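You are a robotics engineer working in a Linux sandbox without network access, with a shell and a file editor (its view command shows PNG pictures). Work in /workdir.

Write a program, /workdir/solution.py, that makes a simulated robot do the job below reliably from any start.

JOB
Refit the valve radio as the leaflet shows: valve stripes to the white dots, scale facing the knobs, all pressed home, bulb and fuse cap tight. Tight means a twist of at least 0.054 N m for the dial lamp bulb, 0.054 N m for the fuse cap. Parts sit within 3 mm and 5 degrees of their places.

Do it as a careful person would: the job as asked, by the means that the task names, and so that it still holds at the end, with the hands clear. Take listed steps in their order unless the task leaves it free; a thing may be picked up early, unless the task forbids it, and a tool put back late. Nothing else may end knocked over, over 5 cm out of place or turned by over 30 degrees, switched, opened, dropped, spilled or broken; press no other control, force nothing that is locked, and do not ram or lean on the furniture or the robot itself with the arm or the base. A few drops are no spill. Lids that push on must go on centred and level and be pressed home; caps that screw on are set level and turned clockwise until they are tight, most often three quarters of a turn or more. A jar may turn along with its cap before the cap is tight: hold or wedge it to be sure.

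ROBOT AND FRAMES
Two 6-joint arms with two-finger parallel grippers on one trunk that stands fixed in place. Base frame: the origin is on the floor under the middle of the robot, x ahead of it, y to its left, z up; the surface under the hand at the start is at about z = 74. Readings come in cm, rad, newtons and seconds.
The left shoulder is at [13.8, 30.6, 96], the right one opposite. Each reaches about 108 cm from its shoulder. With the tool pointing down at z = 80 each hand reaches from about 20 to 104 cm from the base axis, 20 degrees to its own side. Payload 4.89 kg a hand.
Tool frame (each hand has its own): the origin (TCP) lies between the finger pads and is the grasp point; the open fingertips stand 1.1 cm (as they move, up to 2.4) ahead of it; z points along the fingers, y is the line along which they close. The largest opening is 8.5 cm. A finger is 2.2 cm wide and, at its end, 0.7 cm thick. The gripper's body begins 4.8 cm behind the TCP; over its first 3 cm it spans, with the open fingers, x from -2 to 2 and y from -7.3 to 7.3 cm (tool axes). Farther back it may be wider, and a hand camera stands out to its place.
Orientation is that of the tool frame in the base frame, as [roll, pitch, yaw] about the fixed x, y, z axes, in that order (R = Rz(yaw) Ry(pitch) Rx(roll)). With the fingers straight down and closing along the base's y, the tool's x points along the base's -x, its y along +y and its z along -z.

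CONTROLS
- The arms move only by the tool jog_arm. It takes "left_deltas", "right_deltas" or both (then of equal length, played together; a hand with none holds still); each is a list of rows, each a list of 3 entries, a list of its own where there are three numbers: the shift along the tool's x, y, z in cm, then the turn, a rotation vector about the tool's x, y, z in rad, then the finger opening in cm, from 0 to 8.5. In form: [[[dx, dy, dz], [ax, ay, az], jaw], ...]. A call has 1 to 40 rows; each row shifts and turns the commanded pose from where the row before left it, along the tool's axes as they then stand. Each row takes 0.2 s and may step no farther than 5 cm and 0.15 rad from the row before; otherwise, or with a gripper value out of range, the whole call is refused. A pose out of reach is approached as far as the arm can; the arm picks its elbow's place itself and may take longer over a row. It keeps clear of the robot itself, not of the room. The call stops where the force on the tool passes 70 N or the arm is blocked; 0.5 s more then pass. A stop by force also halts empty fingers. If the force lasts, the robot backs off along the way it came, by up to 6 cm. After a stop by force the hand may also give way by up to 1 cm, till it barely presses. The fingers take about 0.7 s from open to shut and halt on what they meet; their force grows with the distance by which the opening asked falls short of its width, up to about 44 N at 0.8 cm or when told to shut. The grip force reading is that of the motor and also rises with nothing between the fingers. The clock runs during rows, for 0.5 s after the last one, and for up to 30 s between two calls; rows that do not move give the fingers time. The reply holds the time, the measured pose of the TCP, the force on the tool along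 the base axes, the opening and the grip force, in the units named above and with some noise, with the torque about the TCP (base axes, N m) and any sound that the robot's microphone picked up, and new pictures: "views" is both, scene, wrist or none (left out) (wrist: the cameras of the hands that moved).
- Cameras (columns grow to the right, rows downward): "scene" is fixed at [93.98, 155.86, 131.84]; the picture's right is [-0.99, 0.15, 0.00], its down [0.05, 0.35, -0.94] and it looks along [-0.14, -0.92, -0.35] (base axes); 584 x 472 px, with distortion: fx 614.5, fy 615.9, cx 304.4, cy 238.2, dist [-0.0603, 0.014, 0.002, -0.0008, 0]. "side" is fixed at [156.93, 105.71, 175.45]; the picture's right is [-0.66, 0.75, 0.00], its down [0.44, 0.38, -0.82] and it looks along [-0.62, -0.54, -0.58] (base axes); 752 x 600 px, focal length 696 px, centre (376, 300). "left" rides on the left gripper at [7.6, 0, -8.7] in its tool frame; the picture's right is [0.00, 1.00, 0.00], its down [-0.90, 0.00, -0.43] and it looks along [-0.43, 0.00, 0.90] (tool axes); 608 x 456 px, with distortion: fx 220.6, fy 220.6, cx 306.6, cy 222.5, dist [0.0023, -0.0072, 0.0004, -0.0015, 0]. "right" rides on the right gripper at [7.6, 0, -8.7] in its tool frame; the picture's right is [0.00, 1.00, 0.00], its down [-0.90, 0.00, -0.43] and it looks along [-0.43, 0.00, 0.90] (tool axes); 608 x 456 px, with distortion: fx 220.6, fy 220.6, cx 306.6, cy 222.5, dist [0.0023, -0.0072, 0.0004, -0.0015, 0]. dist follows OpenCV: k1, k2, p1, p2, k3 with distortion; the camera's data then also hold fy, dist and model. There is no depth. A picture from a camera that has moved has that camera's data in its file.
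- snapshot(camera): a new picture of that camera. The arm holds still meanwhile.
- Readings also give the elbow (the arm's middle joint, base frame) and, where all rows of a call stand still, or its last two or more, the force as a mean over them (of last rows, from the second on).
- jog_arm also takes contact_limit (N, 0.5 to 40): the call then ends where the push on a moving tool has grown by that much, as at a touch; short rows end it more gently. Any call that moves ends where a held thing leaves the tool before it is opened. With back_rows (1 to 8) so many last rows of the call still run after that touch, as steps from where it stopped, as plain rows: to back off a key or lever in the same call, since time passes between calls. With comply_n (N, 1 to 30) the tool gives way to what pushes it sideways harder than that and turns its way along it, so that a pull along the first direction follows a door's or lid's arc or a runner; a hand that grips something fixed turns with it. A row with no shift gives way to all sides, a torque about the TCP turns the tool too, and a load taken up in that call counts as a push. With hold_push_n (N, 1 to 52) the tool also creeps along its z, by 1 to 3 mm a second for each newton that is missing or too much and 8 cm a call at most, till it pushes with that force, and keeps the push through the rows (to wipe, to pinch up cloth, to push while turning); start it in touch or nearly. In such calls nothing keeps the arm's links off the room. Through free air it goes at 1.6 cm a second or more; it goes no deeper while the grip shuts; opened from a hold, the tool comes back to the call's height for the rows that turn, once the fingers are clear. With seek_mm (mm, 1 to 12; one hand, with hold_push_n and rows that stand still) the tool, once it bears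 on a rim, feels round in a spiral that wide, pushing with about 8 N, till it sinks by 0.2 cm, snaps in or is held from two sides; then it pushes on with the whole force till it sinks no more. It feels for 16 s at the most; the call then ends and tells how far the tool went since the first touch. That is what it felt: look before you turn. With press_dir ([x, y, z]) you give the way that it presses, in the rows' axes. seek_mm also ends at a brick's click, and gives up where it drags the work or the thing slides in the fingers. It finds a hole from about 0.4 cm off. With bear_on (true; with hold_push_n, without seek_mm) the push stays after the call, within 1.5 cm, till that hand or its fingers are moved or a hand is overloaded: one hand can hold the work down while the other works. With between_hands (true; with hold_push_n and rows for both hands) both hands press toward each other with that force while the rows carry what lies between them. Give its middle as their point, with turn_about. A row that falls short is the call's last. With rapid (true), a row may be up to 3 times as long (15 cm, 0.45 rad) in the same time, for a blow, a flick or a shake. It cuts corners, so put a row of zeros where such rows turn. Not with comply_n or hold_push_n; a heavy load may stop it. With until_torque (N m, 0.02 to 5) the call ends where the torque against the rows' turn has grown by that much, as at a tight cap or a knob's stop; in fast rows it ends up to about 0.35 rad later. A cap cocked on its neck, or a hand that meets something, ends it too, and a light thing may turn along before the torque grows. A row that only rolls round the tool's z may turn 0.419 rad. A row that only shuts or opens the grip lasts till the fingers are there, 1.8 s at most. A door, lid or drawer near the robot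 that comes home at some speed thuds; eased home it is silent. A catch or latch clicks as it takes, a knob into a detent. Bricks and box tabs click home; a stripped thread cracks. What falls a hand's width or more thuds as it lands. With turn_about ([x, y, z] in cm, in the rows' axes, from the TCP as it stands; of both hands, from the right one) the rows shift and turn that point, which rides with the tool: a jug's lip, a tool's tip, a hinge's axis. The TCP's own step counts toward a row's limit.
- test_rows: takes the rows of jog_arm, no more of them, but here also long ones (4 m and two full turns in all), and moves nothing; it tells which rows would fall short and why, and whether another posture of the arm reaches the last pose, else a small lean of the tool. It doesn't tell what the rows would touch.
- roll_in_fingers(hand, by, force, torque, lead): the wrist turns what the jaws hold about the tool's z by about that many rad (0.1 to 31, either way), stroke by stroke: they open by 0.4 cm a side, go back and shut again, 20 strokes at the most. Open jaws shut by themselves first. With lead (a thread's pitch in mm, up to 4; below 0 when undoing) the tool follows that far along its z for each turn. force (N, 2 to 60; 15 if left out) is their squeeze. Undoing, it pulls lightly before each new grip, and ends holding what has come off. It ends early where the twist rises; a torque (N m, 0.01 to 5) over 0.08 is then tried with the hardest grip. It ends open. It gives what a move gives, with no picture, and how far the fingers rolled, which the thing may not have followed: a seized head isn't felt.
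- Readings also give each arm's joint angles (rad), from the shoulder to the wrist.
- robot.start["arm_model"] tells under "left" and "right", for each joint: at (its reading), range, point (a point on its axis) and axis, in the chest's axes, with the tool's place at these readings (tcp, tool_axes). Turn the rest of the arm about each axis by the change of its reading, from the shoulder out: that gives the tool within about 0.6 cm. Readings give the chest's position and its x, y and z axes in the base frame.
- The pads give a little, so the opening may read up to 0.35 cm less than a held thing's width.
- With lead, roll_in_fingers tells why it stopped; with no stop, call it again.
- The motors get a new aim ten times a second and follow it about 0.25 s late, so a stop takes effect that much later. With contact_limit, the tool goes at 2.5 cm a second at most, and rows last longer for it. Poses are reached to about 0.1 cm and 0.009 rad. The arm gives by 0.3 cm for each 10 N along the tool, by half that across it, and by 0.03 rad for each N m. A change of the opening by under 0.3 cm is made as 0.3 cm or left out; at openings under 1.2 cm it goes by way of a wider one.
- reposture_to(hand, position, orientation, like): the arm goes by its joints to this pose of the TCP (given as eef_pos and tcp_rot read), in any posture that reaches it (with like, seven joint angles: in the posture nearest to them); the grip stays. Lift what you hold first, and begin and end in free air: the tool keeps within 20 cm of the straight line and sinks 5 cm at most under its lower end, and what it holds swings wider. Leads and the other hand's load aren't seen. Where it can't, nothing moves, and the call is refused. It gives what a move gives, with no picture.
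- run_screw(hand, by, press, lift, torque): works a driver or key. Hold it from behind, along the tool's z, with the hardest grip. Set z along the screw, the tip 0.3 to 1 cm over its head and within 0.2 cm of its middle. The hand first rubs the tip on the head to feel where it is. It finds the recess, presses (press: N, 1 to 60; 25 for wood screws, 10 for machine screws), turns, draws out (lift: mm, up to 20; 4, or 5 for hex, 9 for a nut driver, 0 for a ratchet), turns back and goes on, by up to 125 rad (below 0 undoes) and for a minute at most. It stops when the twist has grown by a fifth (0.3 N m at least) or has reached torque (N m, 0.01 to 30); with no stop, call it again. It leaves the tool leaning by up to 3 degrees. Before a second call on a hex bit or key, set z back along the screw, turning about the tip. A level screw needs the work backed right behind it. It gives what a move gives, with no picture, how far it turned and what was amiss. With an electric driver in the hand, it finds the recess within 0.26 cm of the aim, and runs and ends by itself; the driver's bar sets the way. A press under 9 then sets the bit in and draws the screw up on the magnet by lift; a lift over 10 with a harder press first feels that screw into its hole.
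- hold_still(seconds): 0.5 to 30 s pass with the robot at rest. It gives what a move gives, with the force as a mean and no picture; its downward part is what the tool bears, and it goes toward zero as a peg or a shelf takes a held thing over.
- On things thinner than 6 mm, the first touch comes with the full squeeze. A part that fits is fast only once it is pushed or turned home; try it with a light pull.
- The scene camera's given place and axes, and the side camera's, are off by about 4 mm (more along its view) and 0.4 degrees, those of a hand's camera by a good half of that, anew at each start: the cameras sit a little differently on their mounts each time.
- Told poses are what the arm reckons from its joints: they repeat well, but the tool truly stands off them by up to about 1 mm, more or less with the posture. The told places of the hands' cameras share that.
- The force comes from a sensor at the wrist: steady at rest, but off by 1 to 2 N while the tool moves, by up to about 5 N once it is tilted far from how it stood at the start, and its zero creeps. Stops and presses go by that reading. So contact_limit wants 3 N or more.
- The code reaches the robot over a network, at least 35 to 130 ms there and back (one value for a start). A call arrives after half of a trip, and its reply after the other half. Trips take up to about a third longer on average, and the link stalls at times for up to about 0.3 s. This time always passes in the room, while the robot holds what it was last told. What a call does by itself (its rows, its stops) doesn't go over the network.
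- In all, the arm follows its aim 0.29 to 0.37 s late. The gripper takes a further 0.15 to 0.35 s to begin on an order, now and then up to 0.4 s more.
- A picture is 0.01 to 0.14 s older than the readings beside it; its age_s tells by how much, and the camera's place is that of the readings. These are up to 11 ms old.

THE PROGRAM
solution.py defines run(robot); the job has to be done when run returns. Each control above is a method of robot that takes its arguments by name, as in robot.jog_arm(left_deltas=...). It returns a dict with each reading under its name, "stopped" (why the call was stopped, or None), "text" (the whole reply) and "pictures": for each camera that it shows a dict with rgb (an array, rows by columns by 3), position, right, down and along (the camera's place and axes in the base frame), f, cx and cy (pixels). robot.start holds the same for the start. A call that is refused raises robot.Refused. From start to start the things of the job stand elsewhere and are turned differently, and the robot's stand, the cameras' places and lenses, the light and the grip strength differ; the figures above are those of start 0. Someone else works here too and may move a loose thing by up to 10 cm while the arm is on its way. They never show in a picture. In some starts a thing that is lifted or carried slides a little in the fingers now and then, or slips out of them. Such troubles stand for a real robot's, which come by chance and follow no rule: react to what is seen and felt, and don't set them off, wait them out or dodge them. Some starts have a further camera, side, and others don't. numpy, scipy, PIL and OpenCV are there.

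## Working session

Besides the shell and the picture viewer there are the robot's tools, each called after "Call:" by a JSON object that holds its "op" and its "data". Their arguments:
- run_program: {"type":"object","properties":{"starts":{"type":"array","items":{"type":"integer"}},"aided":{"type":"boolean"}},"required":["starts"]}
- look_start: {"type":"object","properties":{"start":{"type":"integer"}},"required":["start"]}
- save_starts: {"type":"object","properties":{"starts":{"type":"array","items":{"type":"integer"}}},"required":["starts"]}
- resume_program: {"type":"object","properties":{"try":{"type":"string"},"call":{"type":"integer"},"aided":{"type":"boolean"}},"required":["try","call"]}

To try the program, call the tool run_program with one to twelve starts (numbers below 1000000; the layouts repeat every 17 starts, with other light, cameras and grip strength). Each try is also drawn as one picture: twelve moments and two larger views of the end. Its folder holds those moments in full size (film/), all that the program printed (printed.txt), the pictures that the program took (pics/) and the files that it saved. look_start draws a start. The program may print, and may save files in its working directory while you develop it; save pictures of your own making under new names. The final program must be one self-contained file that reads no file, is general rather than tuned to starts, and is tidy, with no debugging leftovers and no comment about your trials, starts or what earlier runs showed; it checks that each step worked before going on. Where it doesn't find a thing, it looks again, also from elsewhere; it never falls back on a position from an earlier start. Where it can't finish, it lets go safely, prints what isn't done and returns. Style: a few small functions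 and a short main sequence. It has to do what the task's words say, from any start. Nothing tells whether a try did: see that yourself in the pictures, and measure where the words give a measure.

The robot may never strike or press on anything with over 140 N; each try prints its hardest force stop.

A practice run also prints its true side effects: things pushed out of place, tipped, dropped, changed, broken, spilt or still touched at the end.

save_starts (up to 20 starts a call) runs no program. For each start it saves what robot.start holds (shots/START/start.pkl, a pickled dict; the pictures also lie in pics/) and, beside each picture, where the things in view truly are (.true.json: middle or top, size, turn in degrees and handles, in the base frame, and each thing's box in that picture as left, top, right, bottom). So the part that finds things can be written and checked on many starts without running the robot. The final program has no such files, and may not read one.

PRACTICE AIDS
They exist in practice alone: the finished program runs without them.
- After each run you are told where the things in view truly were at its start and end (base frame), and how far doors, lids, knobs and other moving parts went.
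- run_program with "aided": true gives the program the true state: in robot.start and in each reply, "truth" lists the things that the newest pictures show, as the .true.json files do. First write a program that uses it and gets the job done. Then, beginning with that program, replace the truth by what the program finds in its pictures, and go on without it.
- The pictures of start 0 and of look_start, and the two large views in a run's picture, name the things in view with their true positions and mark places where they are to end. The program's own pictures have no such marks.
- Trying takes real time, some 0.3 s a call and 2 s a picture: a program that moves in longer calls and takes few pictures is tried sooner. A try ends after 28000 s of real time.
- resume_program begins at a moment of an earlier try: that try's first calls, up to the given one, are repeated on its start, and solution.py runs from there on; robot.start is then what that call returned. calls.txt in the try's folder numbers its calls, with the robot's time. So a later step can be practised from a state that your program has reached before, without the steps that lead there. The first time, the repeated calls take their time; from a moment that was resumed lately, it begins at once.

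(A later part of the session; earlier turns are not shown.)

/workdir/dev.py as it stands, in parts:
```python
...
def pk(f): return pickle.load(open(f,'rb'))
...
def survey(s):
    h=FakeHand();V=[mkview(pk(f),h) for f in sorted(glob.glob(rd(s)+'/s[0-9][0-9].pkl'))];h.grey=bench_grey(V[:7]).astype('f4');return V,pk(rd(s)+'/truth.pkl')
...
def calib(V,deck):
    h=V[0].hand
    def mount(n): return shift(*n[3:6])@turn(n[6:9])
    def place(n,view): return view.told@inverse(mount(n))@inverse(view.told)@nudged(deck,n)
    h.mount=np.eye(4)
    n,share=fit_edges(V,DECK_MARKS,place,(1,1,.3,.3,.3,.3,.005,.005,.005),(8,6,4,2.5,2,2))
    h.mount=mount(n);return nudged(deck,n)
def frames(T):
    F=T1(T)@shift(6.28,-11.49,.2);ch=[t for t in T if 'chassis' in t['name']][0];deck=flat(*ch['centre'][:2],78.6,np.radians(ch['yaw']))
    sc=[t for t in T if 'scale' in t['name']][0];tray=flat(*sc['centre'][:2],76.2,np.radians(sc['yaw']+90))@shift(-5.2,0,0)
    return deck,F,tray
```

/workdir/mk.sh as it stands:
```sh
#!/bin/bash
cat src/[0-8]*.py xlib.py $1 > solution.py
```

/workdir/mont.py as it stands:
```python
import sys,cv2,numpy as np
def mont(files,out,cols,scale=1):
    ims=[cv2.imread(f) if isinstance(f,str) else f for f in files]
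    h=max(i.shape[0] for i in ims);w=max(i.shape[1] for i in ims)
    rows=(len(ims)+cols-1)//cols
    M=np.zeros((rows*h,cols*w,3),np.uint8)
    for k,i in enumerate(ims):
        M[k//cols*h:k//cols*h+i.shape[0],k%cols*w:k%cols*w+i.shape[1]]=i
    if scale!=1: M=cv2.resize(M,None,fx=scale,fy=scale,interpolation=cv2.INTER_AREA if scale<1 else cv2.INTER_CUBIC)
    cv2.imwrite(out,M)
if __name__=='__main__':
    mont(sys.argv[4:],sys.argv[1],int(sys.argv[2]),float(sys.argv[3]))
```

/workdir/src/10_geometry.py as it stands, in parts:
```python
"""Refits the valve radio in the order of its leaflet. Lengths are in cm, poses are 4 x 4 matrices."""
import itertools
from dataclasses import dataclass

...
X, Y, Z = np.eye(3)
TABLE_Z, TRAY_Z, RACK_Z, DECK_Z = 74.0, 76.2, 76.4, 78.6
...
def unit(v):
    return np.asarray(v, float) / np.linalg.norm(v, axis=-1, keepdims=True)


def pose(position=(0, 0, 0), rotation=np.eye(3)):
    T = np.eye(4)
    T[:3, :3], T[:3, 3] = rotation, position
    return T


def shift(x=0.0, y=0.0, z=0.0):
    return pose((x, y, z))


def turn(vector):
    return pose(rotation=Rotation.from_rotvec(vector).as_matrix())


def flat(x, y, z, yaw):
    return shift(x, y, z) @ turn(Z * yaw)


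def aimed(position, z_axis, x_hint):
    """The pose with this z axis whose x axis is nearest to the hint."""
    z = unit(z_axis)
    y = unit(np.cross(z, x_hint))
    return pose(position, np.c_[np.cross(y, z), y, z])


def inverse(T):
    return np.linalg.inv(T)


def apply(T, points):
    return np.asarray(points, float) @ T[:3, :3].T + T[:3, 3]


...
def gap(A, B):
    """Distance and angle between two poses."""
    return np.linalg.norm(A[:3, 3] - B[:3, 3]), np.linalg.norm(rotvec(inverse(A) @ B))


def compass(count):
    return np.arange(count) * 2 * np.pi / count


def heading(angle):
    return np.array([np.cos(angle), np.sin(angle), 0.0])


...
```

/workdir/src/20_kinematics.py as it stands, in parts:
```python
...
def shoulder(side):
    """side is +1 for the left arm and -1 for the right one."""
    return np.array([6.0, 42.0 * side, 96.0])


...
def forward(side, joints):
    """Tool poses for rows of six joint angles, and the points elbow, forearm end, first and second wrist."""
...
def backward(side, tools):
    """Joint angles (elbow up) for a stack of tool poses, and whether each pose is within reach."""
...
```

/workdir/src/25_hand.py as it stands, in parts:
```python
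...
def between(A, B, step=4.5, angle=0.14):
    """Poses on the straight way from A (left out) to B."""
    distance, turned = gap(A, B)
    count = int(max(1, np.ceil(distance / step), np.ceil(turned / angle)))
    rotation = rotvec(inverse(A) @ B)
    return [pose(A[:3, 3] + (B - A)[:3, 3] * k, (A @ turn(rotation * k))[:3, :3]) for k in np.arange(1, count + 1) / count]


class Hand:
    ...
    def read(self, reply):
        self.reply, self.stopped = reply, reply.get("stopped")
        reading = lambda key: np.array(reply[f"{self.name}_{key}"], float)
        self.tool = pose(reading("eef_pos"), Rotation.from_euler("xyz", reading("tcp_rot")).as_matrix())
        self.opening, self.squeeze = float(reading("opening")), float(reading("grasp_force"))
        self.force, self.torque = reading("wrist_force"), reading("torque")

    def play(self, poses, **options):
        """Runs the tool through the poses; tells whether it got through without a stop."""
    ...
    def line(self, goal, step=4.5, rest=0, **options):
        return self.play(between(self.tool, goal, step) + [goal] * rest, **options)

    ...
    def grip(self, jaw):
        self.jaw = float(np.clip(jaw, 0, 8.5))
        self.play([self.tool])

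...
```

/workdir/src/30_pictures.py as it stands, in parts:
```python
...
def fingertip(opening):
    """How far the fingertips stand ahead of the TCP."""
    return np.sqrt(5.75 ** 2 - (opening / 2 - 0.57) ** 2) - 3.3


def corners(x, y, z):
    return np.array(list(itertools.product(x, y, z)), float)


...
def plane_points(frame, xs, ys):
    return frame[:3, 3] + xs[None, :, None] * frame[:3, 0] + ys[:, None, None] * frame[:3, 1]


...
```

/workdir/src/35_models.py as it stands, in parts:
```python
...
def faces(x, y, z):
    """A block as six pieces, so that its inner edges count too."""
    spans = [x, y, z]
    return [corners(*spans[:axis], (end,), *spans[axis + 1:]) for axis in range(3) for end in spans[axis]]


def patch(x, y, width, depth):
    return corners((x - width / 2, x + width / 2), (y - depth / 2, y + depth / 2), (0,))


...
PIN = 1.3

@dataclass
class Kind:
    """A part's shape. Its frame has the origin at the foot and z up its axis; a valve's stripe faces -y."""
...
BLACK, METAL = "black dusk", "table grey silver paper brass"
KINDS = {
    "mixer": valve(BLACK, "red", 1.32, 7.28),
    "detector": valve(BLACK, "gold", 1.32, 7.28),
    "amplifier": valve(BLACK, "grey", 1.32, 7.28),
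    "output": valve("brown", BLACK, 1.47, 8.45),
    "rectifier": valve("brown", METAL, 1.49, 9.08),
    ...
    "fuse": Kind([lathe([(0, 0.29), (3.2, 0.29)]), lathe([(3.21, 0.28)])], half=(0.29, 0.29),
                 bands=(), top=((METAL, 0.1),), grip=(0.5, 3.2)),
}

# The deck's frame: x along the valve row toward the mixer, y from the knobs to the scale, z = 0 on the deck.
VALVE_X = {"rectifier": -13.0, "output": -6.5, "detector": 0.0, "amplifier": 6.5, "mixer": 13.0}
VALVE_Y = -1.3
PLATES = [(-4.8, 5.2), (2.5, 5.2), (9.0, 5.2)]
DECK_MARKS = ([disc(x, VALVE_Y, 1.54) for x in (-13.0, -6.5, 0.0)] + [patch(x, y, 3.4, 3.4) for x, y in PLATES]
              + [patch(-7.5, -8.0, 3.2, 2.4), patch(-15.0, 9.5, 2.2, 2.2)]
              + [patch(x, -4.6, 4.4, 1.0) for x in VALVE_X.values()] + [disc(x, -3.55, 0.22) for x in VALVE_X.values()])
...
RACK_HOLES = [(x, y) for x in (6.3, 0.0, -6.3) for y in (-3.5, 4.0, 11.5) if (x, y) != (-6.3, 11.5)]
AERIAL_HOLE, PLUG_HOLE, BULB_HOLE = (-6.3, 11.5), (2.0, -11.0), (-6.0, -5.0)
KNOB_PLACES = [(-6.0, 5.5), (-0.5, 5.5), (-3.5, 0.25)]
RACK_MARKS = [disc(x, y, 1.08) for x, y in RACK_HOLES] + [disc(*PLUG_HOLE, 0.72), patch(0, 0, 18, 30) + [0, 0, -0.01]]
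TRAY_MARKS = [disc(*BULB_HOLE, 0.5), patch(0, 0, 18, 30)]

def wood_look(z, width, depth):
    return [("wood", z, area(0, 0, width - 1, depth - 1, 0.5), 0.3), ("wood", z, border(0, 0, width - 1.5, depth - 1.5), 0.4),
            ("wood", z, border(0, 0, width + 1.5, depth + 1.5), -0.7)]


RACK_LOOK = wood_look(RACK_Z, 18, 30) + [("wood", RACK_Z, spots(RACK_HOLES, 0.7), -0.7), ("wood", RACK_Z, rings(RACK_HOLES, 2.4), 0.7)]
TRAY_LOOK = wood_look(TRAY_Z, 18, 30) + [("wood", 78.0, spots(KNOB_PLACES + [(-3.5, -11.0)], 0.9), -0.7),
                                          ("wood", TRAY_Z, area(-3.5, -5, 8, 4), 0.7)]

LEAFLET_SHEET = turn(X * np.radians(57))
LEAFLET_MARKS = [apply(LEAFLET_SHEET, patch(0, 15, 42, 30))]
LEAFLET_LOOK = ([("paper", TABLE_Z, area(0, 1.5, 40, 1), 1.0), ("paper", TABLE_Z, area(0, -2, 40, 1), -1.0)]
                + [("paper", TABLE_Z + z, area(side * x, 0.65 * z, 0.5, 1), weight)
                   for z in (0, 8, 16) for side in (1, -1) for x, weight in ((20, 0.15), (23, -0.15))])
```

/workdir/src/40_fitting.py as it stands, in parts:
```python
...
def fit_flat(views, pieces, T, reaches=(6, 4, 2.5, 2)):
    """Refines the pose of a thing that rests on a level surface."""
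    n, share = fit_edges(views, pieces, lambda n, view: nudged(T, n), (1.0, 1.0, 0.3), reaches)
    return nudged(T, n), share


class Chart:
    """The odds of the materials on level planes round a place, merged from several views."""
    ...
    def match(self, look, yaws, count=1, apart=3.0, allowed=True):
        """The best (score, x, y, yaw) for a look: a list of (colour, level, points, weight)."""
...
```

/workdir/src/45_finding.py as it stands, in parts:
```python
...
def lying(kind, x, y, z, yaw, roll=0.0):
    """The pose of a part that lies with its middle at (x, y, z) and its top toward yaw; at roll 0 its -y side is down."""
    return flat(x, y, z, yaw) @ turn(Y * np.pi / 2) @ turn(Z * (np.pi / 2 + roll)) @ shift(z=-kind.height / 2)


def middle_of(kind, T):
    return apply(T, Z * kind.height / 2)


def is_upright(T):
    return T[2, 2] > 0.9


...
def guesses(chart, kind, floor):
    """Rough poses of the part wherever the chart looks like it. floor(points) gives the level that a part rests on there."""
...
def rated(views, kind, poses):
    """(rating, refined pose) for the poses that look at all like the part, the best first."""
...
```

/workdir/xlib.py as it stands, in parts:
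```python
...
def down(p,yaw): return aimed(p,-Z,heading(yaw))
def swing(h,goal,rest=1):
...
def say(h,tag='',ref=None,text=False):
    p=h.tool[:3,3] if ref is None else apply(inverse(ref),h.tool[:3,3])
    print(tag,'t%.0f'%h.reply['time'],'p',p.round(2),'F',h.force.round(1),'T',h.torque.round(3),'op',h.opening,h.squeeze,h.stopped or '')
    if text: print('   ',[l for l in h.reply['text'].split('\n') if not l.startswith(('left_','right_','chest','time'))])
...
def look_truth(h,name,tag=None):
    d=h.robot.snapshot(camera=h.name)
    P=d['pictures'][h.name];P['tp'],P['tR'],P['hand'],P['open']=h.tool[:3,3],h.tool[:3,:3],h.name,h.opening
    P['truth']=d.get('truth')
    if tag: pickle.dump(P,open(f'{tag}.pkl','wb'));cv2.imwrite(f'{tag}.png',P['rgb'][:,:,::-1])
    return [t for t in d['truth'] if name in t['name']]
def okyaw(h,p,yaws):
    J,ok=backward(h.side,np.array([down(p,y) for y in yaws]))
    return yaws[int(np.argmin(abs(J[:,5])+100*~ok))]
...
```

```bash
cd /workdir
python3 - <<'E'
p='/workdir/src/35_models.py';s=open(p).read()
s=s.replace('''                 bands=(), top=((METAL, 0.1),), grip=(0.5, 3.2)),
''','''                 bands=(), top=((METAL, 0.1),), grip=(0.5, 3.2)),
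    "scale": Kind(faces((-9.9, 9.9), (-0.2, 0.2), (0, 10.0)), half=(9.9, 0.2), bands=(), top=(), grip=(5.0, 10.0),
                  symmetry=1, square=True),
''')
s=s.replace('''@dataclass
class Kind:''','''@dataclass(eq=False)
class Kind:''')
open(p,'w').write(s)
p='/workdir/src/10_geometry.py';s=open(p).read()
s=s.replace("import itertools\n","import functools\nimport itertools\n")
open(p,'w').write(s)
E
cat > src/50_solids.py <<'E'
# ---------------------------------------------------------------- what the hand must keep clear of

def block(T, x, y, z, rounding=0.0):
    """A box with these spans in the frame T, its upright edges rounded."""
    spans = np.array([x, y, z], float)
    return T @ shift(*spans.mean(1)), np.ptp(spans, axis=1) / 2, rounding


def post(T, x, y, radius, top):
    return block(T, (x - radius, x + radius), (y - radius, y + radius), (0, top), radius)


def slab(T, width, depth):
    """A flat thing that rests on the table and has its top's middle at T."""
    return block(T, (-width / 2, width / 2), (-depth / 2, depth / 2), (TABLE_Z - 2 - T[2, 3], 0))


def body(kind, T):
    x, y = np.maximum(kind.half, 1.42) if len(kind.bands) > 1 else kind.half
    return block(T, (-x, x), (-y, y), (0, kind.height), 0 if kind.square else x)


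def deck_solids(deck):
    return ([slab(deck, 35, 22.5), block(deck, (-16.2, -10.1), (1.9, 8.5), (0, 5.1)), post(deck, *FUSE_HOLDER, 1.0, 2.0),
             post(deck, *LAMP_HOLDER, 0.7, 2.1)] + [post(deck, *shaft, 0.7, 1.4) for shaft in SHAFTS]
            + [post(deck, VALVE_X[name], VALVE_Y, 1.75, 1.0) for name in ("mixer", "amplifier")]
            + [block(deck, (x - 0.55, x + 0.55), (9.25, 10.75), (0, 4.4)) for x in (-6.8, 12.8)])


def distances(solids, points, reach=8.0):
    """The signed distance from each point to the nearest solid; right only up to reach."""
    cloud = np.ascontiguousarray(points.reshape(-1, 3).T, np.float32)
    nearest = np.minimum(cloud[2] - TABLE_Z, reach)
    low, high = cloud.min(1, initial=1e3) - reach, cloud.max(1, initial=-1e3) + reach
    for T, half, rounding in solids:
        extent = abs(T[:3, :3]) @ half
        if (T[:3, 3] + extent > low).all() and (T[:3, 3] - extent < high).all():
            local = inverse(T).astype(np.float32)
            x, y, z = abs(local[:3, :3] @ cloud + local[:3, 3:]) - np.float32(half - (rounding, rounding, 0))[:, None]
            side = np.sqrt(x.clip(0) ** 2 + y.clip(0) ** 2) + np.maximum(x, y).clip(None, 0) - np.float32(rounding)
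            nearest = np.minimum(nearest, np.sqrt(side.clip(0) ** 2 + z.clip(0) ** 2) + np.maximum(side, z).clip(None, 0))
    return nearest.reshape(points.shape[:-1])


def finger_balls(opening):
    """Rows of x, y, z and radius in the tool frame that cover the two fingers' ends."""
    y, tip = opening / 2, fingertip(opening)
    points = np.r_[corners((-1.1, 1.1), (y, y + 0.72), tip - np.array([0, 0.5, 1.1, 1.9, 2.8, 3.7])),
                   corners((0,), (y, y + 0.72), (tip,)), corners((-0.8, 0.8), (y + 1.38,), tip - np.array([0.6, 1.2, 2.0, 3.0]))]
    return np.c_[np.r_[points, points * [1, -1, 1]], np.full(2 * len(points), 0.06)]


def hand_balls(opening):
    """The same for the rest of the gripper, with a margin."""
    y, tip = opening / 2, fingertip(opening)
    links = [(x, *place, 1.05) for x, start, end in ((1.05, (y + 0.75, tip - 4.5), (1.4, -8.4)), (0.5, (y + 2.55, tip - 5.1), (6.1, -7.4)))
             for place in np.linspace(start, end, 4)]
    half = np.array(links + [(0.5, 2.0, -7.6, 1.7), (0.5, 0, -7.6, 1.7), (0, 4.0, -9.5, 2.2)])
    return np.concatenate([half * (a, b, 1, 1) for a in (1, -1) for b in (1, -1)]
                          + [[(8.4, 0, -10.2, 2.8), (5, 0, -11.3, 2.3), (-3.6, 0, -10.2, 2.6), (0, 0, -11.8, 4.3), (0, 0, -15.5, 4.6),
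                              (0, 0, -19.5, 5.2)]])


def gripper_balls(opening):
    return np.r_[finger_balls(opening), hand_balls(opening)]


def part_balls(kind, T):
    """Balls that cover a part at T."""
    radius = min(kind.half) * (1.4 if kind.square else 1.1) + 0.2
    along = lambda low, high: np.linspace(low, high, int((high - low) / 1.5) + 2)
    across = along(-kind.half[0], kind.half[0]) if kind.half[0] > radius else (0,)
    centres = corners(across, (0,), along(min(radius, kind.height / 2), max(kind.height - radius, kind.height / 2)))
    return np.c_[apply(T, centres), np.full(len(centres), radius)]


def clearance(solids, tools, balls):
    """For a stack of tool poses, how far the balls stay from the solids."""
    centres = balls[:, :3] @ tools[:, :3, :3].transpose(0, 2, 1) + tools[:, None, :3, 3]
    return (distances(solids, centres) - balls[:, 3]).min(1)


def arm_clearance(solids, side, tools):
    """The same for wrist and forearm; below zero also where a pose is out of reach."""
    joints, reachable = backward(side, tools)
    elbow, end, first, second = forward(side, joints)[1]
    centres = np.stack([second, first, end] + [end + (elbow - end) * k for k in (0.25, 0.5)], 1)
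    return np.where(reachable, distances(solids, centres).min(1) - 7.0, -1.0)


def way_out(tools):
    """The steepest way up along which the pads slide off what is between them."""
    return unit(Z - tools[..., :3, 1] * tools[..., 2, 1, None])


def backed_off(tools, distance):
    moved = tools.copy()
    moved[..., :3, 3] += way_out(tools) * distance
    return moved


def approach_clearance(solids, side, tools, balls):
    """The least clearance on the way down to each pose."""
    least = np.minimum(arm_clearance(solids, side, tools), arm_clearance(solids, side, backed_off(tools, 4.0)))
    for distance in (0, 0.8, 2.0, 4.0):
        open_ones = least > 0
        least[open_ones] = np.minimum(least[open_ones], clearance(solids, backed_off(tools[open_ones], distance), balls))
    return least


E
python3 - <<'E'
p='/workdir/src/35_models.py';s=open(p).read()
s=s.replace("PLATES = [(-4.8, 5.2), (2.5, 5.2), (9.0, 5.2)]\n","PLATES = [(-4.8, 5.2), (2.5, 5.2), (9.0, 5.2)]\nFUSE_HOLDER, LAMP_HOLDER, SHAFTS = (-14.0, -8.0), (15.0, 5.2), [(0.0, -8.2), (6.5, -8.2), (13.0, -8.2)]\n")
s=s.replace("KNOB_PLACES = [(-6.0, 5.5), (-0.5, 5.5), (-3.5, 0.25)]\n","KNOB_PLACES = [(-6.0, 5.5), (-0.5, 5.5), (-3.5, 0.25)]\nCAN_PLACES, FUSE_PLACE, CAP_PLACE, SCALE_PLACE = [(-6.0, 11.5), (0.0, 11.5)], (-1.0, -5.0), (-3.5, -11.0), (5.2, 0.0)\n")
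s=s.replace("KNOB_PLACES + [(-3.5, -11.0)]","KNOB_PLACES + [CAP_PLACE]")
s=s.replace("\n\nLEAFLET_SHEET","\nSPARE_LOOK, SPARE_MARKS = wood_look(TRAY_Z, 15, 28), [patch(0, 0, 15, 28)]\n\nLEAFLET_SHEET")
open(p,'w').write(s)
E
cat > src/55_planning.py <<'E'
# ---------------------------------------------------------------- choosing grasps

@dataclass(eq=False)
class Part:
    name: str
    T: np.ndarray = None  # None while it is not found
    roll_known: bool = False
    fitted: bool = False

    @property
    def kind(self):
        return KINDS[self.name]

    @property
    def middle(self):
        return middle_of(self.kind, self.T)


@dataclass(eq=False)
class Grasp:
    hold: np.ndarray  # the tool's pose in the part's frame
    width: float
    slack: float  # room on each side while the fingers come and go
    cost: float
    firm: bool  # good for pushing the part home
    goal: np.ndarray = None  # where the part is to go


@functools.lru_cache(None)
def holds(kind, axis):
    """Tool poses that close along the part's y, where it is half[axis] thick; their tilt from its axis; their length of contact."""
    tip, sideways = fingertip(2 * kind.half[axis]), min(kind.half[1 - axis], 1.5) if kind.square else 0.2
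    low, high = kind.grip
    skin = corners(np.linspace(-sideways, sideways, 13 if kind.square else 3), (0,), np.arange(low - 0.55, high, 0.1))
    depths = (-1.0, -0.5, -0.3, 0.0, 0.25, 0.45, 0.7, 1.1, 1.9)
    found = []
    for tilt, camera, z, depth in itertools.product(np.radians([0, 15, 30, 40, 50, 60, 75, 90, 110, 130, 145]), (0, np.pi),
                                                    np.linspace(low, high, 7), depths):
        hold = shift(z=z) @ turn(Y * tilt) @ turn(X * np.pi) @ turn(Z * camera) @ shift(z=depth - tip)
        x, _, ahead = apply(inverse(hold), skin).T
        covered = ((abs(x) < 1.1) & (ahead < tip) & (ahead > tip - 3.7)).reshape(-1, len(skin) // (13 if kind.square else 3)).sum(0) >= 3
        length = 0.1 * covered[6:].sum()
        too_low = len(kind.bands) > 1 and covered[:6].any()
        if length > 0.45 and not too_low and (tilt or depth == 1.9):
            found.append((hold, tilt, length))
    stack, tilts, lengths = map(np.array, zip(*found))
    palm = hand_balls(2 * kind.half[axis])
    free = clearance([body(kind, shift(z=100))], shift(z=100) @ stack, palm[abs(palm[:, 1]) < 2.1]) > 0
    return stack[free], tilts[free], lengths[free]


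def rolls(part):
    """The turns about the part's axis at which the fingers may close on it."""
    if part.kind.square:
        return compass(2 if part.name == "scale" else 4)
    if is_upright(part.T):
        return compass(24)
    return np.arctan2(part.T[2, 1], part.T[2, 0]) + np.radians([0, -10, 10, -20, 20, -30, 30])


def grasps(solids, side, part, count=160):
    """The ways to take the part where it is, the likeliest first."""
    kind, rows = part.kind, []
    for index, roll in enumerate(rolls(part)):
        axis = 1 - index % 2 if kind.square and part.name != "scale" else 1
        stack, tilts, lengths = holds(kind, axis)
        stack = turn(Z * roll) @ stack
        tools = part.T @ stack
        wanted = min(2.6, 0.8 * np.ptp(kind.grip))
        costs = (3 * (1 - lengths / wanted).clip(0) - 0.1 * lengths + 0.8 * np.minimum(tilts, 1.6) ** 2 + (tools[:, 2, 1] / 0.35) ** 2)
        usable = (tools[:, 2, 2] < -0.45) & (abs(tools[:, 2, 1]) < 0.55) & backward(side, tools)[1]
        usable[usable] = clearance([], tools[usable], finger_balls(2 * kind.half[axis])[[0, 6, 12, 18, 36, 42, 48, 54]]) > 0.05
        for group in np.unique(np.c_[tilts, stack[:, 2, 0] > 1e-6, stack[:, :2, 0] @ heading(roll)[:2] > 0][usable], axis=0):
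            members = np.flatnonzero(usable & (np.c_[tilts, stack[:, 2, 0] > 1e-6, stack[:, :2, 0] @ heading(roll)[:2] > 0] == group).all(1))
            rows += [(stack[i], 2 * kind.half[axis], costs[i], lengths[i] > 0.6 * wanted and tilts[i] < 1.1, (index, *group)) for i in members]
    found, tally = [], {}
    for width in {row[1] for row in rows}:
        left = [row for row in rows if row[1] == width]
        for slack, penalty in ((0.7, 0.0), (0.4, 0.3), (0.2, 1.2)):
            if left:
                room = approach_clearance(solids, side, part.T @ np.array([row[0] for row in left]), gripper_balls(width + 2 * slack))
                found += [(Grasp(row[0], width, slack, row[2] + penalty + 3 * max(0, 0.25 - free), row[3]), row[4])
                          for row, free in zip(left, room) if free > 0]
                left = [row for row, free in zip(left, room) if free < 0.15]
    kept = []
    for grasp, group in sorted(found, key=lambda item: item[0].cost):
        tally[group] = tally.get(group, 0) + 1
        if tally[group] <= 4:
            kept.append(grasp)
    return kept


def pairings(solids, side, options, goals, goal_costs=0.0):
    """The grasps, each with a goal at which the hand has room to let go, the best first."""
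    if not options or not len(goals):
        return
    tools = (np.array(goals)[None] @ np.array([grasp.hold for grasp in options])[:, None]).reshape(-1, 4, 4)
    joints, reachable = backward(side, tools)
    costs = (np.array([grasp.cost for grasp in options])[:, None] + goal_costs + np.zeros(len(goals))).ravel()
    costs = costs + 0.05 * joints[:, 5] ** 2 + 2 * (0.6 - joints[:, 2]).clip(0)
    order = [i for i in np.argsort(costs) if reachable[i] and tools[i, 2, 2] < -0.45]
    for first in range(0, min(len(order), 6000), 300):
        batch = np.array(order[first:first + 300])
        widths = np.array([options[i // len(goals)].width for i in batch])
        room = np.zeros(len(batch))
        for width in set(widths):
            room[widths == width] = approach_clearance(solids, side, tools[batch[widths == width]], gripper_balls(width + 0.8))
        totals = costs[batch] + 2 * (0.5 - room).clip(0)
        for k in np.argsort(totals):
            if room[k] > 0:
                yield replace(options[batch[k] // len(goals)], goal=goals[batch[k] % len(goals)], cost=totals[k])


E
sed -i 's/^from dataclasses import dataclass/from dataclasses import dataclass, replace/' src/10_geometry.py
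cat > t3.py <<'E'
from dev import *
import os
L=pk('labels.pkl')
def scene(s):
    f=f'v/scene{s}.pkl'
    if os.path.exists(f): d=pk(f)
    else:
        V,T=survey(s);deck,rack,tray=frames(T);deck=calib(V[:12],deck);W=V[:7]+V[12:14]
        rack,_=fit_flat(W,RACK_MARKS,rack);tray,_=fit_flat(W,TRAY_MARKS,tray);C=Chart(W,deck[:3,3],60,1/3)
        P=apply(inverse(rack),plane_points(np.eye(4),C.xs,C.ys));P2=apply(inverse(tray),plane_points(np.eye(4),C.xs,C.ys))
        m=C.match(SPARE_LOOK,compass(90),1,12,(np.hypot(P[...,0],P[...,1])>14)&(np.hypot(P[...,0],P[...,1])<32))[0];G,q=fit_flat(W,SPARE_MARKS,flat(m[1],m[2],76.2,m[3]))
        if G[:3,0]@rack[:3,0]<0:G=G@turn(Z*np.pi)
        m=C.match(LEAFLET_LOOK,compass(90))[0];leaf,_=fit_flat(W,LEAFLET_MARKS,flat(m[1],m[2],74,m[3]))
        parts=[]
        for l in L:
            if l[0]==s:
                k='coil can' if l[1]=='coil' else l[1];Tp=l[3]
                if l[2]['tilt']<45: Tp=flat(*Tp[:3,3],np.radians(l[2]['yaw']-90))
                else:
                    c=l[2]['centre'];K=KINDS[k];nar=k=='plug' and c[2]>75.2
                    Tp=lying(K,c[0],c[1],74+(K.half[0] if nar else K.half[1] if k=='plug' else max(K.half[0],1.42)),np.arctan2(Tp[1,2],Tp[0,2]),np.pi/2*nar)
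                parts.append((k,Tp))
        def floor(P):
            z=np.full(P.shape[:-1],TABLE_Z)
            for F,hx,hy in ((deck,17.5,11.3),(rack,9,15),(tray,9,15),(G,8,14)):
                q=apply(inverse(F),P);z[(abs(q[...,0])<hx)&(abs(q[...,1])<hy)]=np.nan
            return z
        R=[r for r in rated(W,KINDS['bulb'],guesses(C,KINDS['bulb'],floor)) if not is_upright(r[1]) and all(np.linalg.norm(middle_of(KINDS[k],Tp)[:2]-r[1][:2,3])>3.5 for k,Tp in parts if k=='detector')]
        parts.append(('bulb',R[0][1]));parts.append(('aerial',rack@shift(*AERIAL_HOLE,-PIN)))
        d=dict(deck=deck,rack=rack,tray=tray,spare=G,leaf=leaf,parts=parts);pickle.dump(d,open(f,'wb'))
    return d
def seats(deck,k,n):
    xy,z={'aerial':((-15,9.5),-1.25),'scale':((3,10),0),'coil can':(PLATES[1+n%2],-1.25),'capacitor':(PLATES[0],-1.25),'bulb':(LAMP_HOLDER,2.0),'plug':((-7.5,-8),-1.25),
      'screening can':(((13,6.5)[n%2],VALVE_Y),.05),'fuse':(FUSE_HOLDER,.2),'fuse cap':(FUSE_HOLDER,1.4),'knob':(SHAFTS[n%3],.2)}.get(k) or ((VALVE_X[k],VALVE_Y),-1.25)
    return [deck@flat(*xy,z,a) for a in compass(KINDS[k].symmetry or 24)]
ORDER=['aerial','scale','coil can','coil can','capacitor','bulb','detector','output','rectifier','mixer','amplifier','screening can','screening can','fuse','plug','fuse cap','knob','knob','knob']
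def setup(s):
    d=scene(s);deck,rack,tray=d['deck'],d['rack'],d['tray'];side=1 if deck[1,3]>0 else -1
    parts=[Part(k,T,True) for k,T in d['parts']]+[Part('scale',tray@flat(*SCALE_PLACE,0,-np.pi/2)),Part('fuse',tray@shift(*FUSE_PLACE,-1.4)),Part('fuse cap',tray@shift(*CAP_PLACE,0))]+[Part('knob',tray@shift(*p,0)) for p in KNOB_PLACES]+[Part('screening can',tray@shift(*p,0)) for p in CAN_PLACES]
    fixed=deck_solids(deck)+[slab(rack,18,30),slab(tray,18,30),slab(d['spare'],15,28),block(d['leaf']@LEAFLET_SHEET,(-21,21),(0,30),(-2,.3))]+[post(d['spare'],2.5,y,1.8,6) for y in(-9.2,0,9.2)]
    return d,side,parts,fixed
if __name__=='__main__':
  for s in map(int,sys.argv[1:]):
    d,side,parts,fixed=setup(s);deck,rack=d['deck'],d['rack'];o=[];t0=time.time()
    for n,k in enumerate(ORDER):
        p=[q for q in parts if q.name==k and not q.fitted][0];S=fixed+[body(q.kind,q.T) for q in parts if q is not p]
        G=grasps(S,side,p);goals=seats(deck,k,n)
        if k=='screening can': S2=fixed+[body(q.kind,q.T) for q in parts if q is not p and q.name not in('mixer','amplifier')]
        m=next(pairings(S,side,[g for g in G if g.firm],goals),None)
        tl=lambda m:'%d'%round(np.degrees(np.arccos(-m.hold[2,2])))
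        if m: r=tl(m)
        else:
            holes=[rack@flat(*h,-PIN,a) for h in RACK_HOLES[:6] if distances(S[len(fixed):],apply(rack,(*h,1))[None])[0]>2 for a in compass(12)]
            m=next(pairings(S,side,G,holes),None)
            r='H'+tl(m) if m else 'R' if G else 'NONE'+str(apply(inverse(rack),p.middle)[:2].round().astype(int).tolist())
        if r!='0':o.append(k[:3]+':'+r)
        p.T,p.fitted=goals[0],True
    print(s,*o,'%.0fs'%(time.time()-t0),flush=True)
E
export OMP_NUM_THREADS=1; (python3 t3.py 0 1 2 3 4 5 6 7 8 > /tmp/a & python3 t3.py 9 10 11 12 13 14 15 16 > /tmp/b; wait); cat /tmp/a /tmp/b
```

```text
0 aer:30 coi:NONE[-11, 4] coi:H50 cap:NONE[-11, -9] bul:R det:H30 out:H40 rec:NONE[-1, 17] mix:NONE[11, -3] amp:H60 fus:H15 plu:NONE[-3, -17] kno:15 kno:15 kno:15 9s
1 aer:15 coi:NONE[-11, 6] coi:R cap:30 bul:R out:H50 rec:NONE[-9, 17] mix:15 amp:H60 fus:H15 plu:60 kno:15 kno:15 kno:15 8s/workdir/t3.py:50: RuntimeWarning: invalid value encountered in arccos
  tl=lambda m:'%d'%round(np.degrees(np.arccos(-m.hold[2,2])))
Traceback (most recent call last):
  File "/workdir/t3.py", line 51, in <module>
    if m: r=tl(m)
            ~~^^^
  File "/workdir/t3.py", line 50, in <lambda>
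    tl=lambda m:'%d'%round(np.degrees(np.arccos(-m.hold[2,2])))
                     ~~~~~^^^^^^^^^^^^^^^^^^^^^^^^^^^^^^^^^^^^^
ValueError: cannot convert float NaN to integer
/workdir/t3.py:50: RuntimeWarning: invalid value encountered in arccos
  tl=lambda m:'%d'%round(np.degrees(np.arccos(-m.hold[2,2])))
Traceback (most recent call last):
  File "/workdir/t3.py", line 51, in <module>
    if m: r=tl(m)
            ~~^^^
  File "/workdir/t3.py", line 50, in <lambda>
    tl=lambda m:'%d'%round(np.degrees(np.arccos(-m.hold[2,2])))
                     ~~~~~^^^^^^^^^^^^^^^^^^^^^^^^^^^^^^^^^^^^^
ValueError: cannot convert float NaN to integer
```

```bash
cd /workdir; python3 - <<'E'
p='/workdir/src/55_planning.py';s=open(p).read()
a=s.index('@functools.lru_cache');b=s.index('def pairings')
s=s[:a]+'''def contact_length(kind, axis, hold):
    """How long a stretch of the part the pads bear on."""
    tip, (low, high) = fingertip(2 * kind.half[axis]), kind.grip
    across = np.arange(0.1 - min(kind.half[1 - axis], 1.5), min(kind.half[1 - axis], 1.5), 0.2) if kind.square else (-0.2, 0, 0.2)
    along = np.arange(low - 0.55, high, 0.1)
    x, _, ahead = apply(inverse(hold), corners(across, (0,), along)).T
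    covered = ((abs(x) < 1.1) & (ahead < tip) & (ahead > tip - 3.7)).reshape(-1, len(along)).sum(0) >= 3
    on_base = len(kind.bands) > 1 and covered[along < low].any()
    return 0.0 if on_base else 0.1 * covered[along > low].sum()


@functools.lru_cache(None)
def holds(kind, axis):
    """Tool poses that close along y on a part half[axis] thick, with their cost, firmness and family."""
    width, found = 2 * kind.half[axis], []
    wanted = min(2.6, 0.8 * np.ptp(kind.grip))
    for tilt, camera in itertools.product((0, 15, 30, 40, 50, 60, 75, 90, 110, 130, 145), (0, 1)):
        places = itertools.product(np.linspace(*kind.grip, 7), (-1.3, -1.0, -0.6, -0.3, 0.0, 0.25, 0.45, 0.7, 1.1, 1.9))
        for z, depth in places if tilt else [(z, 0) for z in np.arange(*kind.grip, 0.2)]:
            hold = shift(z=z) @ turn(Y * np.radians(tilt)) @ turn(X * np.pi) @ turn(Z * np.pi * camera) @ shift(z=depth - fingertip(width))
            length, lowest = contact_length(kind, axis, hold), apply(hold, finger_balls(width)[:, :3])[:, 2].min()
            cost = 3 * max(0, 1 - length / wanted) - 0.1 * length + 0.8 * min(tilt / 57, 1.6) ** 2 + 0.03 * lowest + 0.1 * abs(hold[0, 3])
            if length > 0.45:
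                found.append((hold, cost, length > 0.55 * wanted and tilt <= 60, 1000 * tilt + 100 * camera + int(12 * lowest / kind.height + 20)))
    columns = [np.array(column) for column in zip(*found)]
    palm = hand_balls(width)
    free = clearance([body(kind, shift(z=100))], shift(z=100) @ columns[0], palm[abs(palm[:, 1]) < 1]) > 0
    return [column[free] for column in columns]


def rolls(part):
    """The turns about the part's axis at which the fingers may close on it, each with the axis of its thickness there."""
    if part.kind.square:
        return [(0, 1), (np.pi, 1)] + [(np.pi / 2, 0), (-np.pi / 2, 0)] * (part.kind.half[0] < 4)
    if is_upright(part.T):
        return [(roll, 1) for roll in compass(24)]
    return [(np.arctan2(part.T[2, 1], part.T[2, 0]) + np.radians(lean), 1) for lean in (0, -10, 10, -20, 20)]


def grasps(solids, side, part):
    """The ways to take the part where it is."""
    found = []
    for roll, axis in rolls(part):
        stack, costs, firm, family = holds(part.kind, axis)
        stack, width = turn(Z * roll) @ stack, 2 * part.kind.half[axis]
        tools = part.T @ stack
        usable = (tools[:, 2, 2] < -0.45) & (abs(tools[:, 2, 1]) < 0.4) & backward(side, tools)[1]
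        usable[usable] = clearance(solids, tools[usable], finger_balls(width + 0.4)[::6]) > 0
        left, best = np.flatnonzero(usable), {}
        for slack, penalty in ((0.7, 0.0), (0.4, 0.3), (0.2, 1.2)):
            room = approach_clearance(solids, side, tools[left], gripper_balls(width + 2 * slack))
            for i, free in zip(left[room > 0], room[room > 0]):
                cost = costs[i] + penalty + (tools[i, 2, 1] / 0.35) ** 2 + 4 * max(0, 0.2 - free)
                if family[i] not in best or cost < best[family[i]].cost:
                    best[family[i]] = Grasp(stack[i], width, slack, cost, firm[i])
            left = left[room < 0.1]
        found += best.values()
    return found


'''+s[b:]
open(p,'w').write(s)
E
sed -i 's/np.arccos(-m.hold\[2,2\])/np.arccos(np.clip(-m.hold[2,2],-1,1))/' t3.py
export OMP_NUM_THREADS=1; (python3 t3.py 0 1 2 3 4 5 6 7 8 > /tmp/a & python3 t3.py 9 10 11 12 13 14 15 16 > /tmp/b; wait); cat /tmp/a /tmp/b
```

```text
0 aer:30 coi:NONE[-11, 4] coi:H50 cap:NONE[-11, -9] bul:60 det:H30 out:H40 rec:NONE[-1, 17] mix:NONE[11, -3] amp:H60 plu:NONE[-3, -17] 8s
1 aer:15 coi:NONE[-11, 6] coi:H60 cap:30 bul:R out:H50 rec:NONE[-9, 17] mix:15 amp:H60 plu:50 5s
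2 aer:15 coi:40 cap:NONE[-7, 19] bul:R det:H60 out:H30 rec:15 mix:NONE[9, 16] amp:H50 plu:30 4s
3 aer:30 coi:15 coi:H60 cap:50 bul:50 det:R out:H60 rec:R mix:H60 amp:H50 plu:NONE[6, -17] 5s
4 aer:15 coi:R coi:40 cap:60 bul:R out:NONE[-11, -11] rec:NONE[-2, 19] mix:NONE[-7, 17] amp:H50 plu:30 4s
5 aer:30 coi:60 coi:R cap:50 bul:NONE[50, 7] det:H60 out:R rec:R mix:H60 amp:NONE[21, 20] plu:NONE[-9, 16] 4s
6 aer:15 coi:50 coi:R cap:50 bul:60 det:H60 out:15 rec:NONE[-11, 14] mix:NONE[-11, -12] amp:R plu:NONE[11, 6] 5s
7 aer:15 coi:R coi:NONE[-8, 19] cap:60 bul:R det:H60 out:H30 rec:R mix:30 amp:NONE[-11, 13] plu:R 5s
8 aer:15 coi:40 coi:H60 cap:R bul:60 out:H60 rec:H40 mix:NONE[-11, 6] amp:R plu:50 4s
9 aer:30 coi:60 coi:50 cap:NONE[11, 13] bul:R det:H60 out:H60 rec:30 mix:H50 amp:15 plu:H60 7s
10 aer:30 coi:40 coi:R cap:R bul:60 det:NONE[-11, 4] out:15 rec:R mix:30 amp:NONE[6, 17] plu:30 4s
11 aer:30 coi:NONE[-11, 4] coi:R cap:40 bul:R det:R out:R rec:R mix:R amp:NONE[-11, -13] plu:R 5s
12 aer:15 coi:60 coi:R bul:60 out:NONE[-11, 13] rec:R mix:H60 amp:H50 5s
13 aer:15 coi:NONE[-12, 5] coi:30 cap:H40 bul:60 det:NONE[-6, 17] out:NONE[0, -17] rec:15 mix:NONE[-11, 19] amp:H60 plu:50 5s
14 aer:15 coi:30 coi:NONE[18, -7] cap:30 bul:60 det:H60 out:NONE[-11, 6] rec:H60 mix:NONE[-5, 18] amp:NONE[11, -2] plu:NONE[12, 21] 4s
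15 aer:30 coi:R coi:30 cap:NONE[-6, 22] bul:NONE[13, -7] det:H60 out:H60 rec:R plu:R 5s
16 aer:15 coi:50 coi:R cap:R bul:60 det:H40 out:H60 rec:R mix:30 amp:NONE[-11, 21] plu:50 4s
```

```bash
cd /workdir; cat > t4.py <<'E'
from t3 import *
def endpinch(S,side,p):
    K=p.kind;w=K.height
    if w>7.6:return False
    c=p.middle;ax=p.T[:3,2];ac=unit(np.cross(Z,ax));out=[]
    for t in np.radians([0,15,-15,30,-30,45,-45]):
        for cam in(1,-1):
            for dep in (.3,.6,1.):
              for off in (0,.4,-.4,.8,-.8):
                z=-Z*np.cos(t)+ac*np.sin(t);g=aimed(c,z,ac*cam)@shift(off,0,dep-fingertip(w));out.append(g)
    out=np.array(out);r=approach_clearance(S,side,out,gripper_balls(min(8.5,w+.8)));return (r>0).any()
for s in map(int,sys.argv[1:]):
    d,side,parts,fixed=setup(s);deck,rack=d['deck'],d['rack']
    for n,k in enumerate(ORDER):
        p=[q for q in parts if q.name==k and not q.fitted][0];oth=[body(q.kind,q.T) for q in parts if q is not p];S=fixed+oth
        if not grasps(S,side,p):
            ax=p.T[:3,2];ac=unit(np.cross(Z,ax));K=p.kind
            def free(S,T):
                pts=apply(T,corners((0,),(0,),np.linspace(min(K.half)+1,K.height-min(K.half),4)));return distances(S,pts+Z*0).min()>min(K.half)-.15
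            def search(S,dirn,ds):
                res=[]
                for sg in(1,-1):
                    for dd in ds:
                        T=shift(*(dirn*sg*dd))@p.T
                        if not free(S,T):break
                        if grasps(S,side,Part(k,T)):res.append(sg*dd);break
                return res
            sp=d['spare']@shift(-3,0,0);S2=[b for b in fixed[:-3] if b is not fixed[-5]]+[slab(sp,15,28)]+[post(sp,2.5,y,1.8,6) for y in(-9.2,0,9.2)]+oth
            D=inverse(rack)@p.T
            print(s,k,apply(inverse(rack),p.middle)[:2].round(1),'dir',D[:2,2].round(1),'r%.0f'%np.hypot(*(p.middle-shoulder(side))[:2]),'reach',len(grasps([],side,p))>0,'noparts',len(grasps(fixed,side,p))>0,'A',endpinch(S,side,p),'B',search(S,ac,(.5,1,1.5,2,3,4)),'C',search(S,ax,(1,2,3,5,7,10,14)),
              'D',(len(grasps(S2,side,p))>0,search(S2,ac,(.5,1,1.5,2,3))) if D[0,3]<-8 else '',flush=True)
        p.T,p.fitted=seats(deck,k,n)[0],True
E
export OMP_NUM_THREADS=1; (python3 t4.py 0 1 2 3 4 5 6 7 8 > /tmp/a & python3 t4.py 9 10 11 12 13 14 15 16 > /tmp/b; wait); cat /tmp/a /tmp/b
```

```text
0 coil can [-10.9   4. ] dir [ 0.1 -1. ] r99 reach True noparts False A True B [] C [] D (False, [-1])
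0 capacitor [-11.2  -8.7] dir [-0.  1.] r92 reach True noparts False A True B [] C [-7] D (False, [1])
0 rectifier [-0.7 16.7] dir [-1.  0.] r100 reach True noparts False A False B [-2] C [] D 
0 mixer [11.2 -3.1] dir [0. 1.] r78 reach True noparts False A True B [] C [-14] D 
0 plug [ -3. -17.] dir [-0.9  0.4] r81 reach True noparts False A True B [1] C [-2] D 
1 coil can [-11.3   5.7] dir [0.1 1. ] r98 reach True noparts False A True B [] C [-5] D (False, [0.5])
1 rectifier [-9.  16.8] dir [0.8 0.7] r103 reach False noparts False A False B [] C [] D (False, [])
2 capacitor [-6.5 18.8] dir [-0.7  0.7] r102 reach True noparts True A False B [1.5, -1] C [-1] D 
2 mixer [ 9.2 16.4] dir [ 0.9 -0.5] r89 reach True noparts False A False B [] C [-5] D 
3 plug [  5.7 -16.5] dir [ 0.9 -0.3] r77 reach True noparts False A True B [-1] C [2] D 
4 output [-11.2 -11. ] dir [-0.  1.] r89 reach True noparts False A False B [] C [-5] D (False, [0.5])
4 rectifier [-1.5 18.5] dir [-0.9  0.5] r98 reach True noparts True A False B [-1] C [5, -1] D 
4 mixer [-7.4 16.9] dir [-1.   0.1] r101 reach True noparts False A False B [-1.5] C [2] D 
5 bulb [49.6  7.3] dir [ 0.8 -0.6] r47 reach True noparts True A False B [] C [] D 
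5 amplifier [20.6 20.2] dir [-0.7  0.7] r75 reach True noparts True A False B [-0.5] C [1] D 
5 plug [-9.4 16.1] dir [0.3 1. ] r105 reach False noparts False A False B [] C [] D (False, [])
6 rectifier [-11.4  13.7] dir [0.1 1. ] r103 reach True noparts False A False B [] C [2] D (False, [1.5])
6 mixer [-11.2 -12. ] dir [0.4 0.9] r89 reach True noparts False A True B [] C [-3] D (False, [1])
6 plug [11.   6.4] dir [-0.3 -1. ] r81 reach True noparts False A False B [] C [] D 
7 coil can [-7.9 18.7] dir [0.7 0.7] r104 reach False noparts False A False B [] C [] D (False, [])
7 amplifier [-11.4  13.2] dir [-0. -1.] r103 reach True noparts False A True B [] C [] D (False, [-1.5])
8 mixer [-10.8   6.4] dir [-0.1 -1. ] r98 reach True noparts False A True B [] C [] D (False, [-1])
9 capacitor [11.4 12.8] dir [0.5 0.9] r85 reach True noparts True A False B [0.5] C [1] D 
10 detector [-10.6   3.6] dir [0. 1.] r99 reach True noparts False A False B [] C [] D (False, [1.5])
10 amplifier [ 5.6 16.8] dir [-1. -0.] r96 reach True noparts False A True B [-1.5] C [] D 
11 coil can [-11.3   4.5] dir [0.1 1. ] r100 reach True noparts False A True B [] C [-7] D (False, [0.5])
11 amplifier [-11.3 -13. ] dir [-0.  1.] r90 reach True noparts False A True B [] C [-3] D (True, [0.5])
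12 output [-10.9  13.4] dir [ 0. -1.] r102 reach True noparts False A False B [] C [-5] D (False, [-1.5])
13 coil can [-11.8   4.7] dir [ 0.1 -1. ] r98 reach True noparts False A True B [] C [7] D (True, [-0.5])
13 detector [-6.4 16.7] dir [ 1. -0.] r101 reach True noparts False A False B [] C [] D (False, [])
13 output [  0.1 -17.2] dir [ 1.  -0.1] r76 reach True noparts False A False B [-0.5] C [1, -10] D 
13 mixer [-11.2  19.4] dir [0.9 0.5] r106 reach False noparts False A True B [] C [14] D (False, [])
14 coil can [18.3 -7.4] dir [-1. -0.] r66 reach True noparts False A False B [0.5] C [] D 
14 output [-10.6   6.1] dir [-0.  1.] r97 reach True noparts False A False B [] C [10] D (False, [1.5])
14 mixer [-5.1 18. ] dir [ 0.9 -0.5] r101 reach True noparts True A False B [0.5] C [-1] D (False, [0.5])
14 amplifier [10.6 -1.7] dir [-0.1 -1. ] r76 reach True noparts False A True B [] C [] D 
14 plug [12.4 20.6] dir [-0.8  0.7] r91 reach True noparts True A False B [4, -1] C [] D 
15 capacitor [-6.4 21.6] dir [-1.   0.1] r105 reach True noparts False A False B [2] C [-2] D 
15 bulb [13.5 -7. ] dir [-0.7 -0.8] r71 reach True noparts True A False B [] C [] D 
16 amplifier [-11.   20.8] dir [-0.7 -0.7] r106 reach False noparts False A True B [] C [] D (False, [])
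```

```bash
cd /workdir; python3 - <<'E'
from t3 import *
d,side,parts,fixed=setup(6)
open('/tmp/p.txt','w').write('P='+repr([(p.name,p.T.round(3).tolist()) for p in parts[:10]])+'\n')
for p in parts[:10]:print(p.name,apply(inverse(d['rack']),p.middle).round(1),(d['rack'][:3,:3].T@p.T[:3,2]).round(2))
E
cat /tmp/p.txt > ex7.py; cat >> ex7.py <<'E'
def run(robot):
    h,deck=setup(robot)
    parts=[Part(n,np.array(T)) for n,T in P]
    def near(c,name): return min(look_truth(h,name),key=lambda t:np.linalg.norm(t['centre']-c))
    def drag(p,vec,tilt,push,at=None,top=None):
        c=np.array(near(p.middle,p.name[:4])['centre']) if 1 else 0
        t0=near(c,p.name[:4]);base=c+(at or 0)*p.T[:3,2];base[2]=top
        out=unit((c-shoulder(1))*[1,1,0]);h.jaw=0
        z=-Z*np.cos(tilt)+out*np.sin(tilt);g=aimed(base,z,out)
        low=apply(pose(rotation=g[:3,:3]),corners((-1.1,1.1),(0,),(fingertip(0),)));low=low[low[:,2].argmin()] if tilt else low.mean(0)
        g=shift(*-low)@g
        if abs(backward(1,g[None])[0][0,5])>2.9: g=g@turn(Z*np.pi)
        swing(h,shift(0,0,12)@g);h.line(shift(0,0,.4)@g,step=2,rest=1)
        h.line(shift(0,0,-.4)@g,step=.08,contact_limit=3)
        d=(-Z@h.tool[:3,:3]).tolist();e=shift(*vec)@h.tool
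        h.play([h.tool]*4+between(h.tool,e,.3)+[e]*2,hold_push_n=push,press_dir=d);say(h,'dragged')
        h.line(shift(0,0,.6)@h.tool,step=.2);h.line(shift(0,0,12)@h.tool,rest=1)
        t=near(c,p.name[:4]);print(p.name,tilt,push,'asked',np.round(vec,1),'got',np.subtract(t['centre'],c).round(1),t0['yaw'],t['yaw'])
    g={p.name:p for p in parts[::-1]};cap=g['capacitor'];coil=g['coil can']
    swing(h,down(cap.middle+[0,0,22],np.pi),1)
    drag(cap,cap.T[:3,2]*3,0,3,.5,77.06);drag(cap,-cap.T[:3,2]*3,.7,5,.5,77.06)
    drag(coil,-coil.T[:3,2]*2,0,3,.5,76.96);drag(coil,np.cross(Z,coil.T[:3,2])*2,.7,5,.5,76.96)
    m=g['mixer'];swing(h,down(m.middle+[-6,0,22],np.pi),1);drag(m,m.T[:3,2]*2,0,4,-1.2,76.84)
    c=np.array(near(m.middle,'mixer')['centre']);ax=unit(m.T[:3,2]*[1,1,0]);ac=np.cross(Z,ax)
    y=okyaw(h,c,[np.arctan2(ac[1],ac[0]),np.arctan2(-ac[1],-ac[0])]);c[2]=74.3+fingertip(7.2)
    h.jaw=8.5;swing(h,down(c+[0,0,6],y));h.line(down(c,y),step=1,contact_limit=6);say(h,'down');h.grip(6.9);say(h,'pinch');h.line(shift(0,0,4)@h.tool,step=1,rest=10);say(h,'up');print(look_truth(h,'mixer','e1'))
    h.line(down(c+[0,0,.05],y),step=.5,contact_limit=4);h.grip(8.5);h.line(shift(0,0,12)@h.tool)
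E
./mk.sh ex7.py
```

```text
rectifier [-11.4  13.7  -0.9] [0.1  0.99 0.  ]
output [-6.3  3.9  2.9] [0. 0. 1.]
detector [-2.1 18.7 -1. ] [ 0.69 -0.73  0.  ]
amplifier [ 4.2 21.6 -1. ] [0.31 0.95 0.  ]
mixer [-11.2 -12.   -1. ] [0.36 0.93 0.  ]
coil can [12.1 -8.1 -0.9] [0.32 0.95 0.  ]
coil can [  2.1 -16.6  -0.9] [1.   0.01 0.  ]
capacitor [ 22.8 -14.2  -0.9] [0.67 0.75 0.  ]
plug [11.   6.4 -1.4] [-0.26 -0.97  0.  ]
bulb [49.7 20.4 -1.8] [0.88 0.48 0.  ]
```

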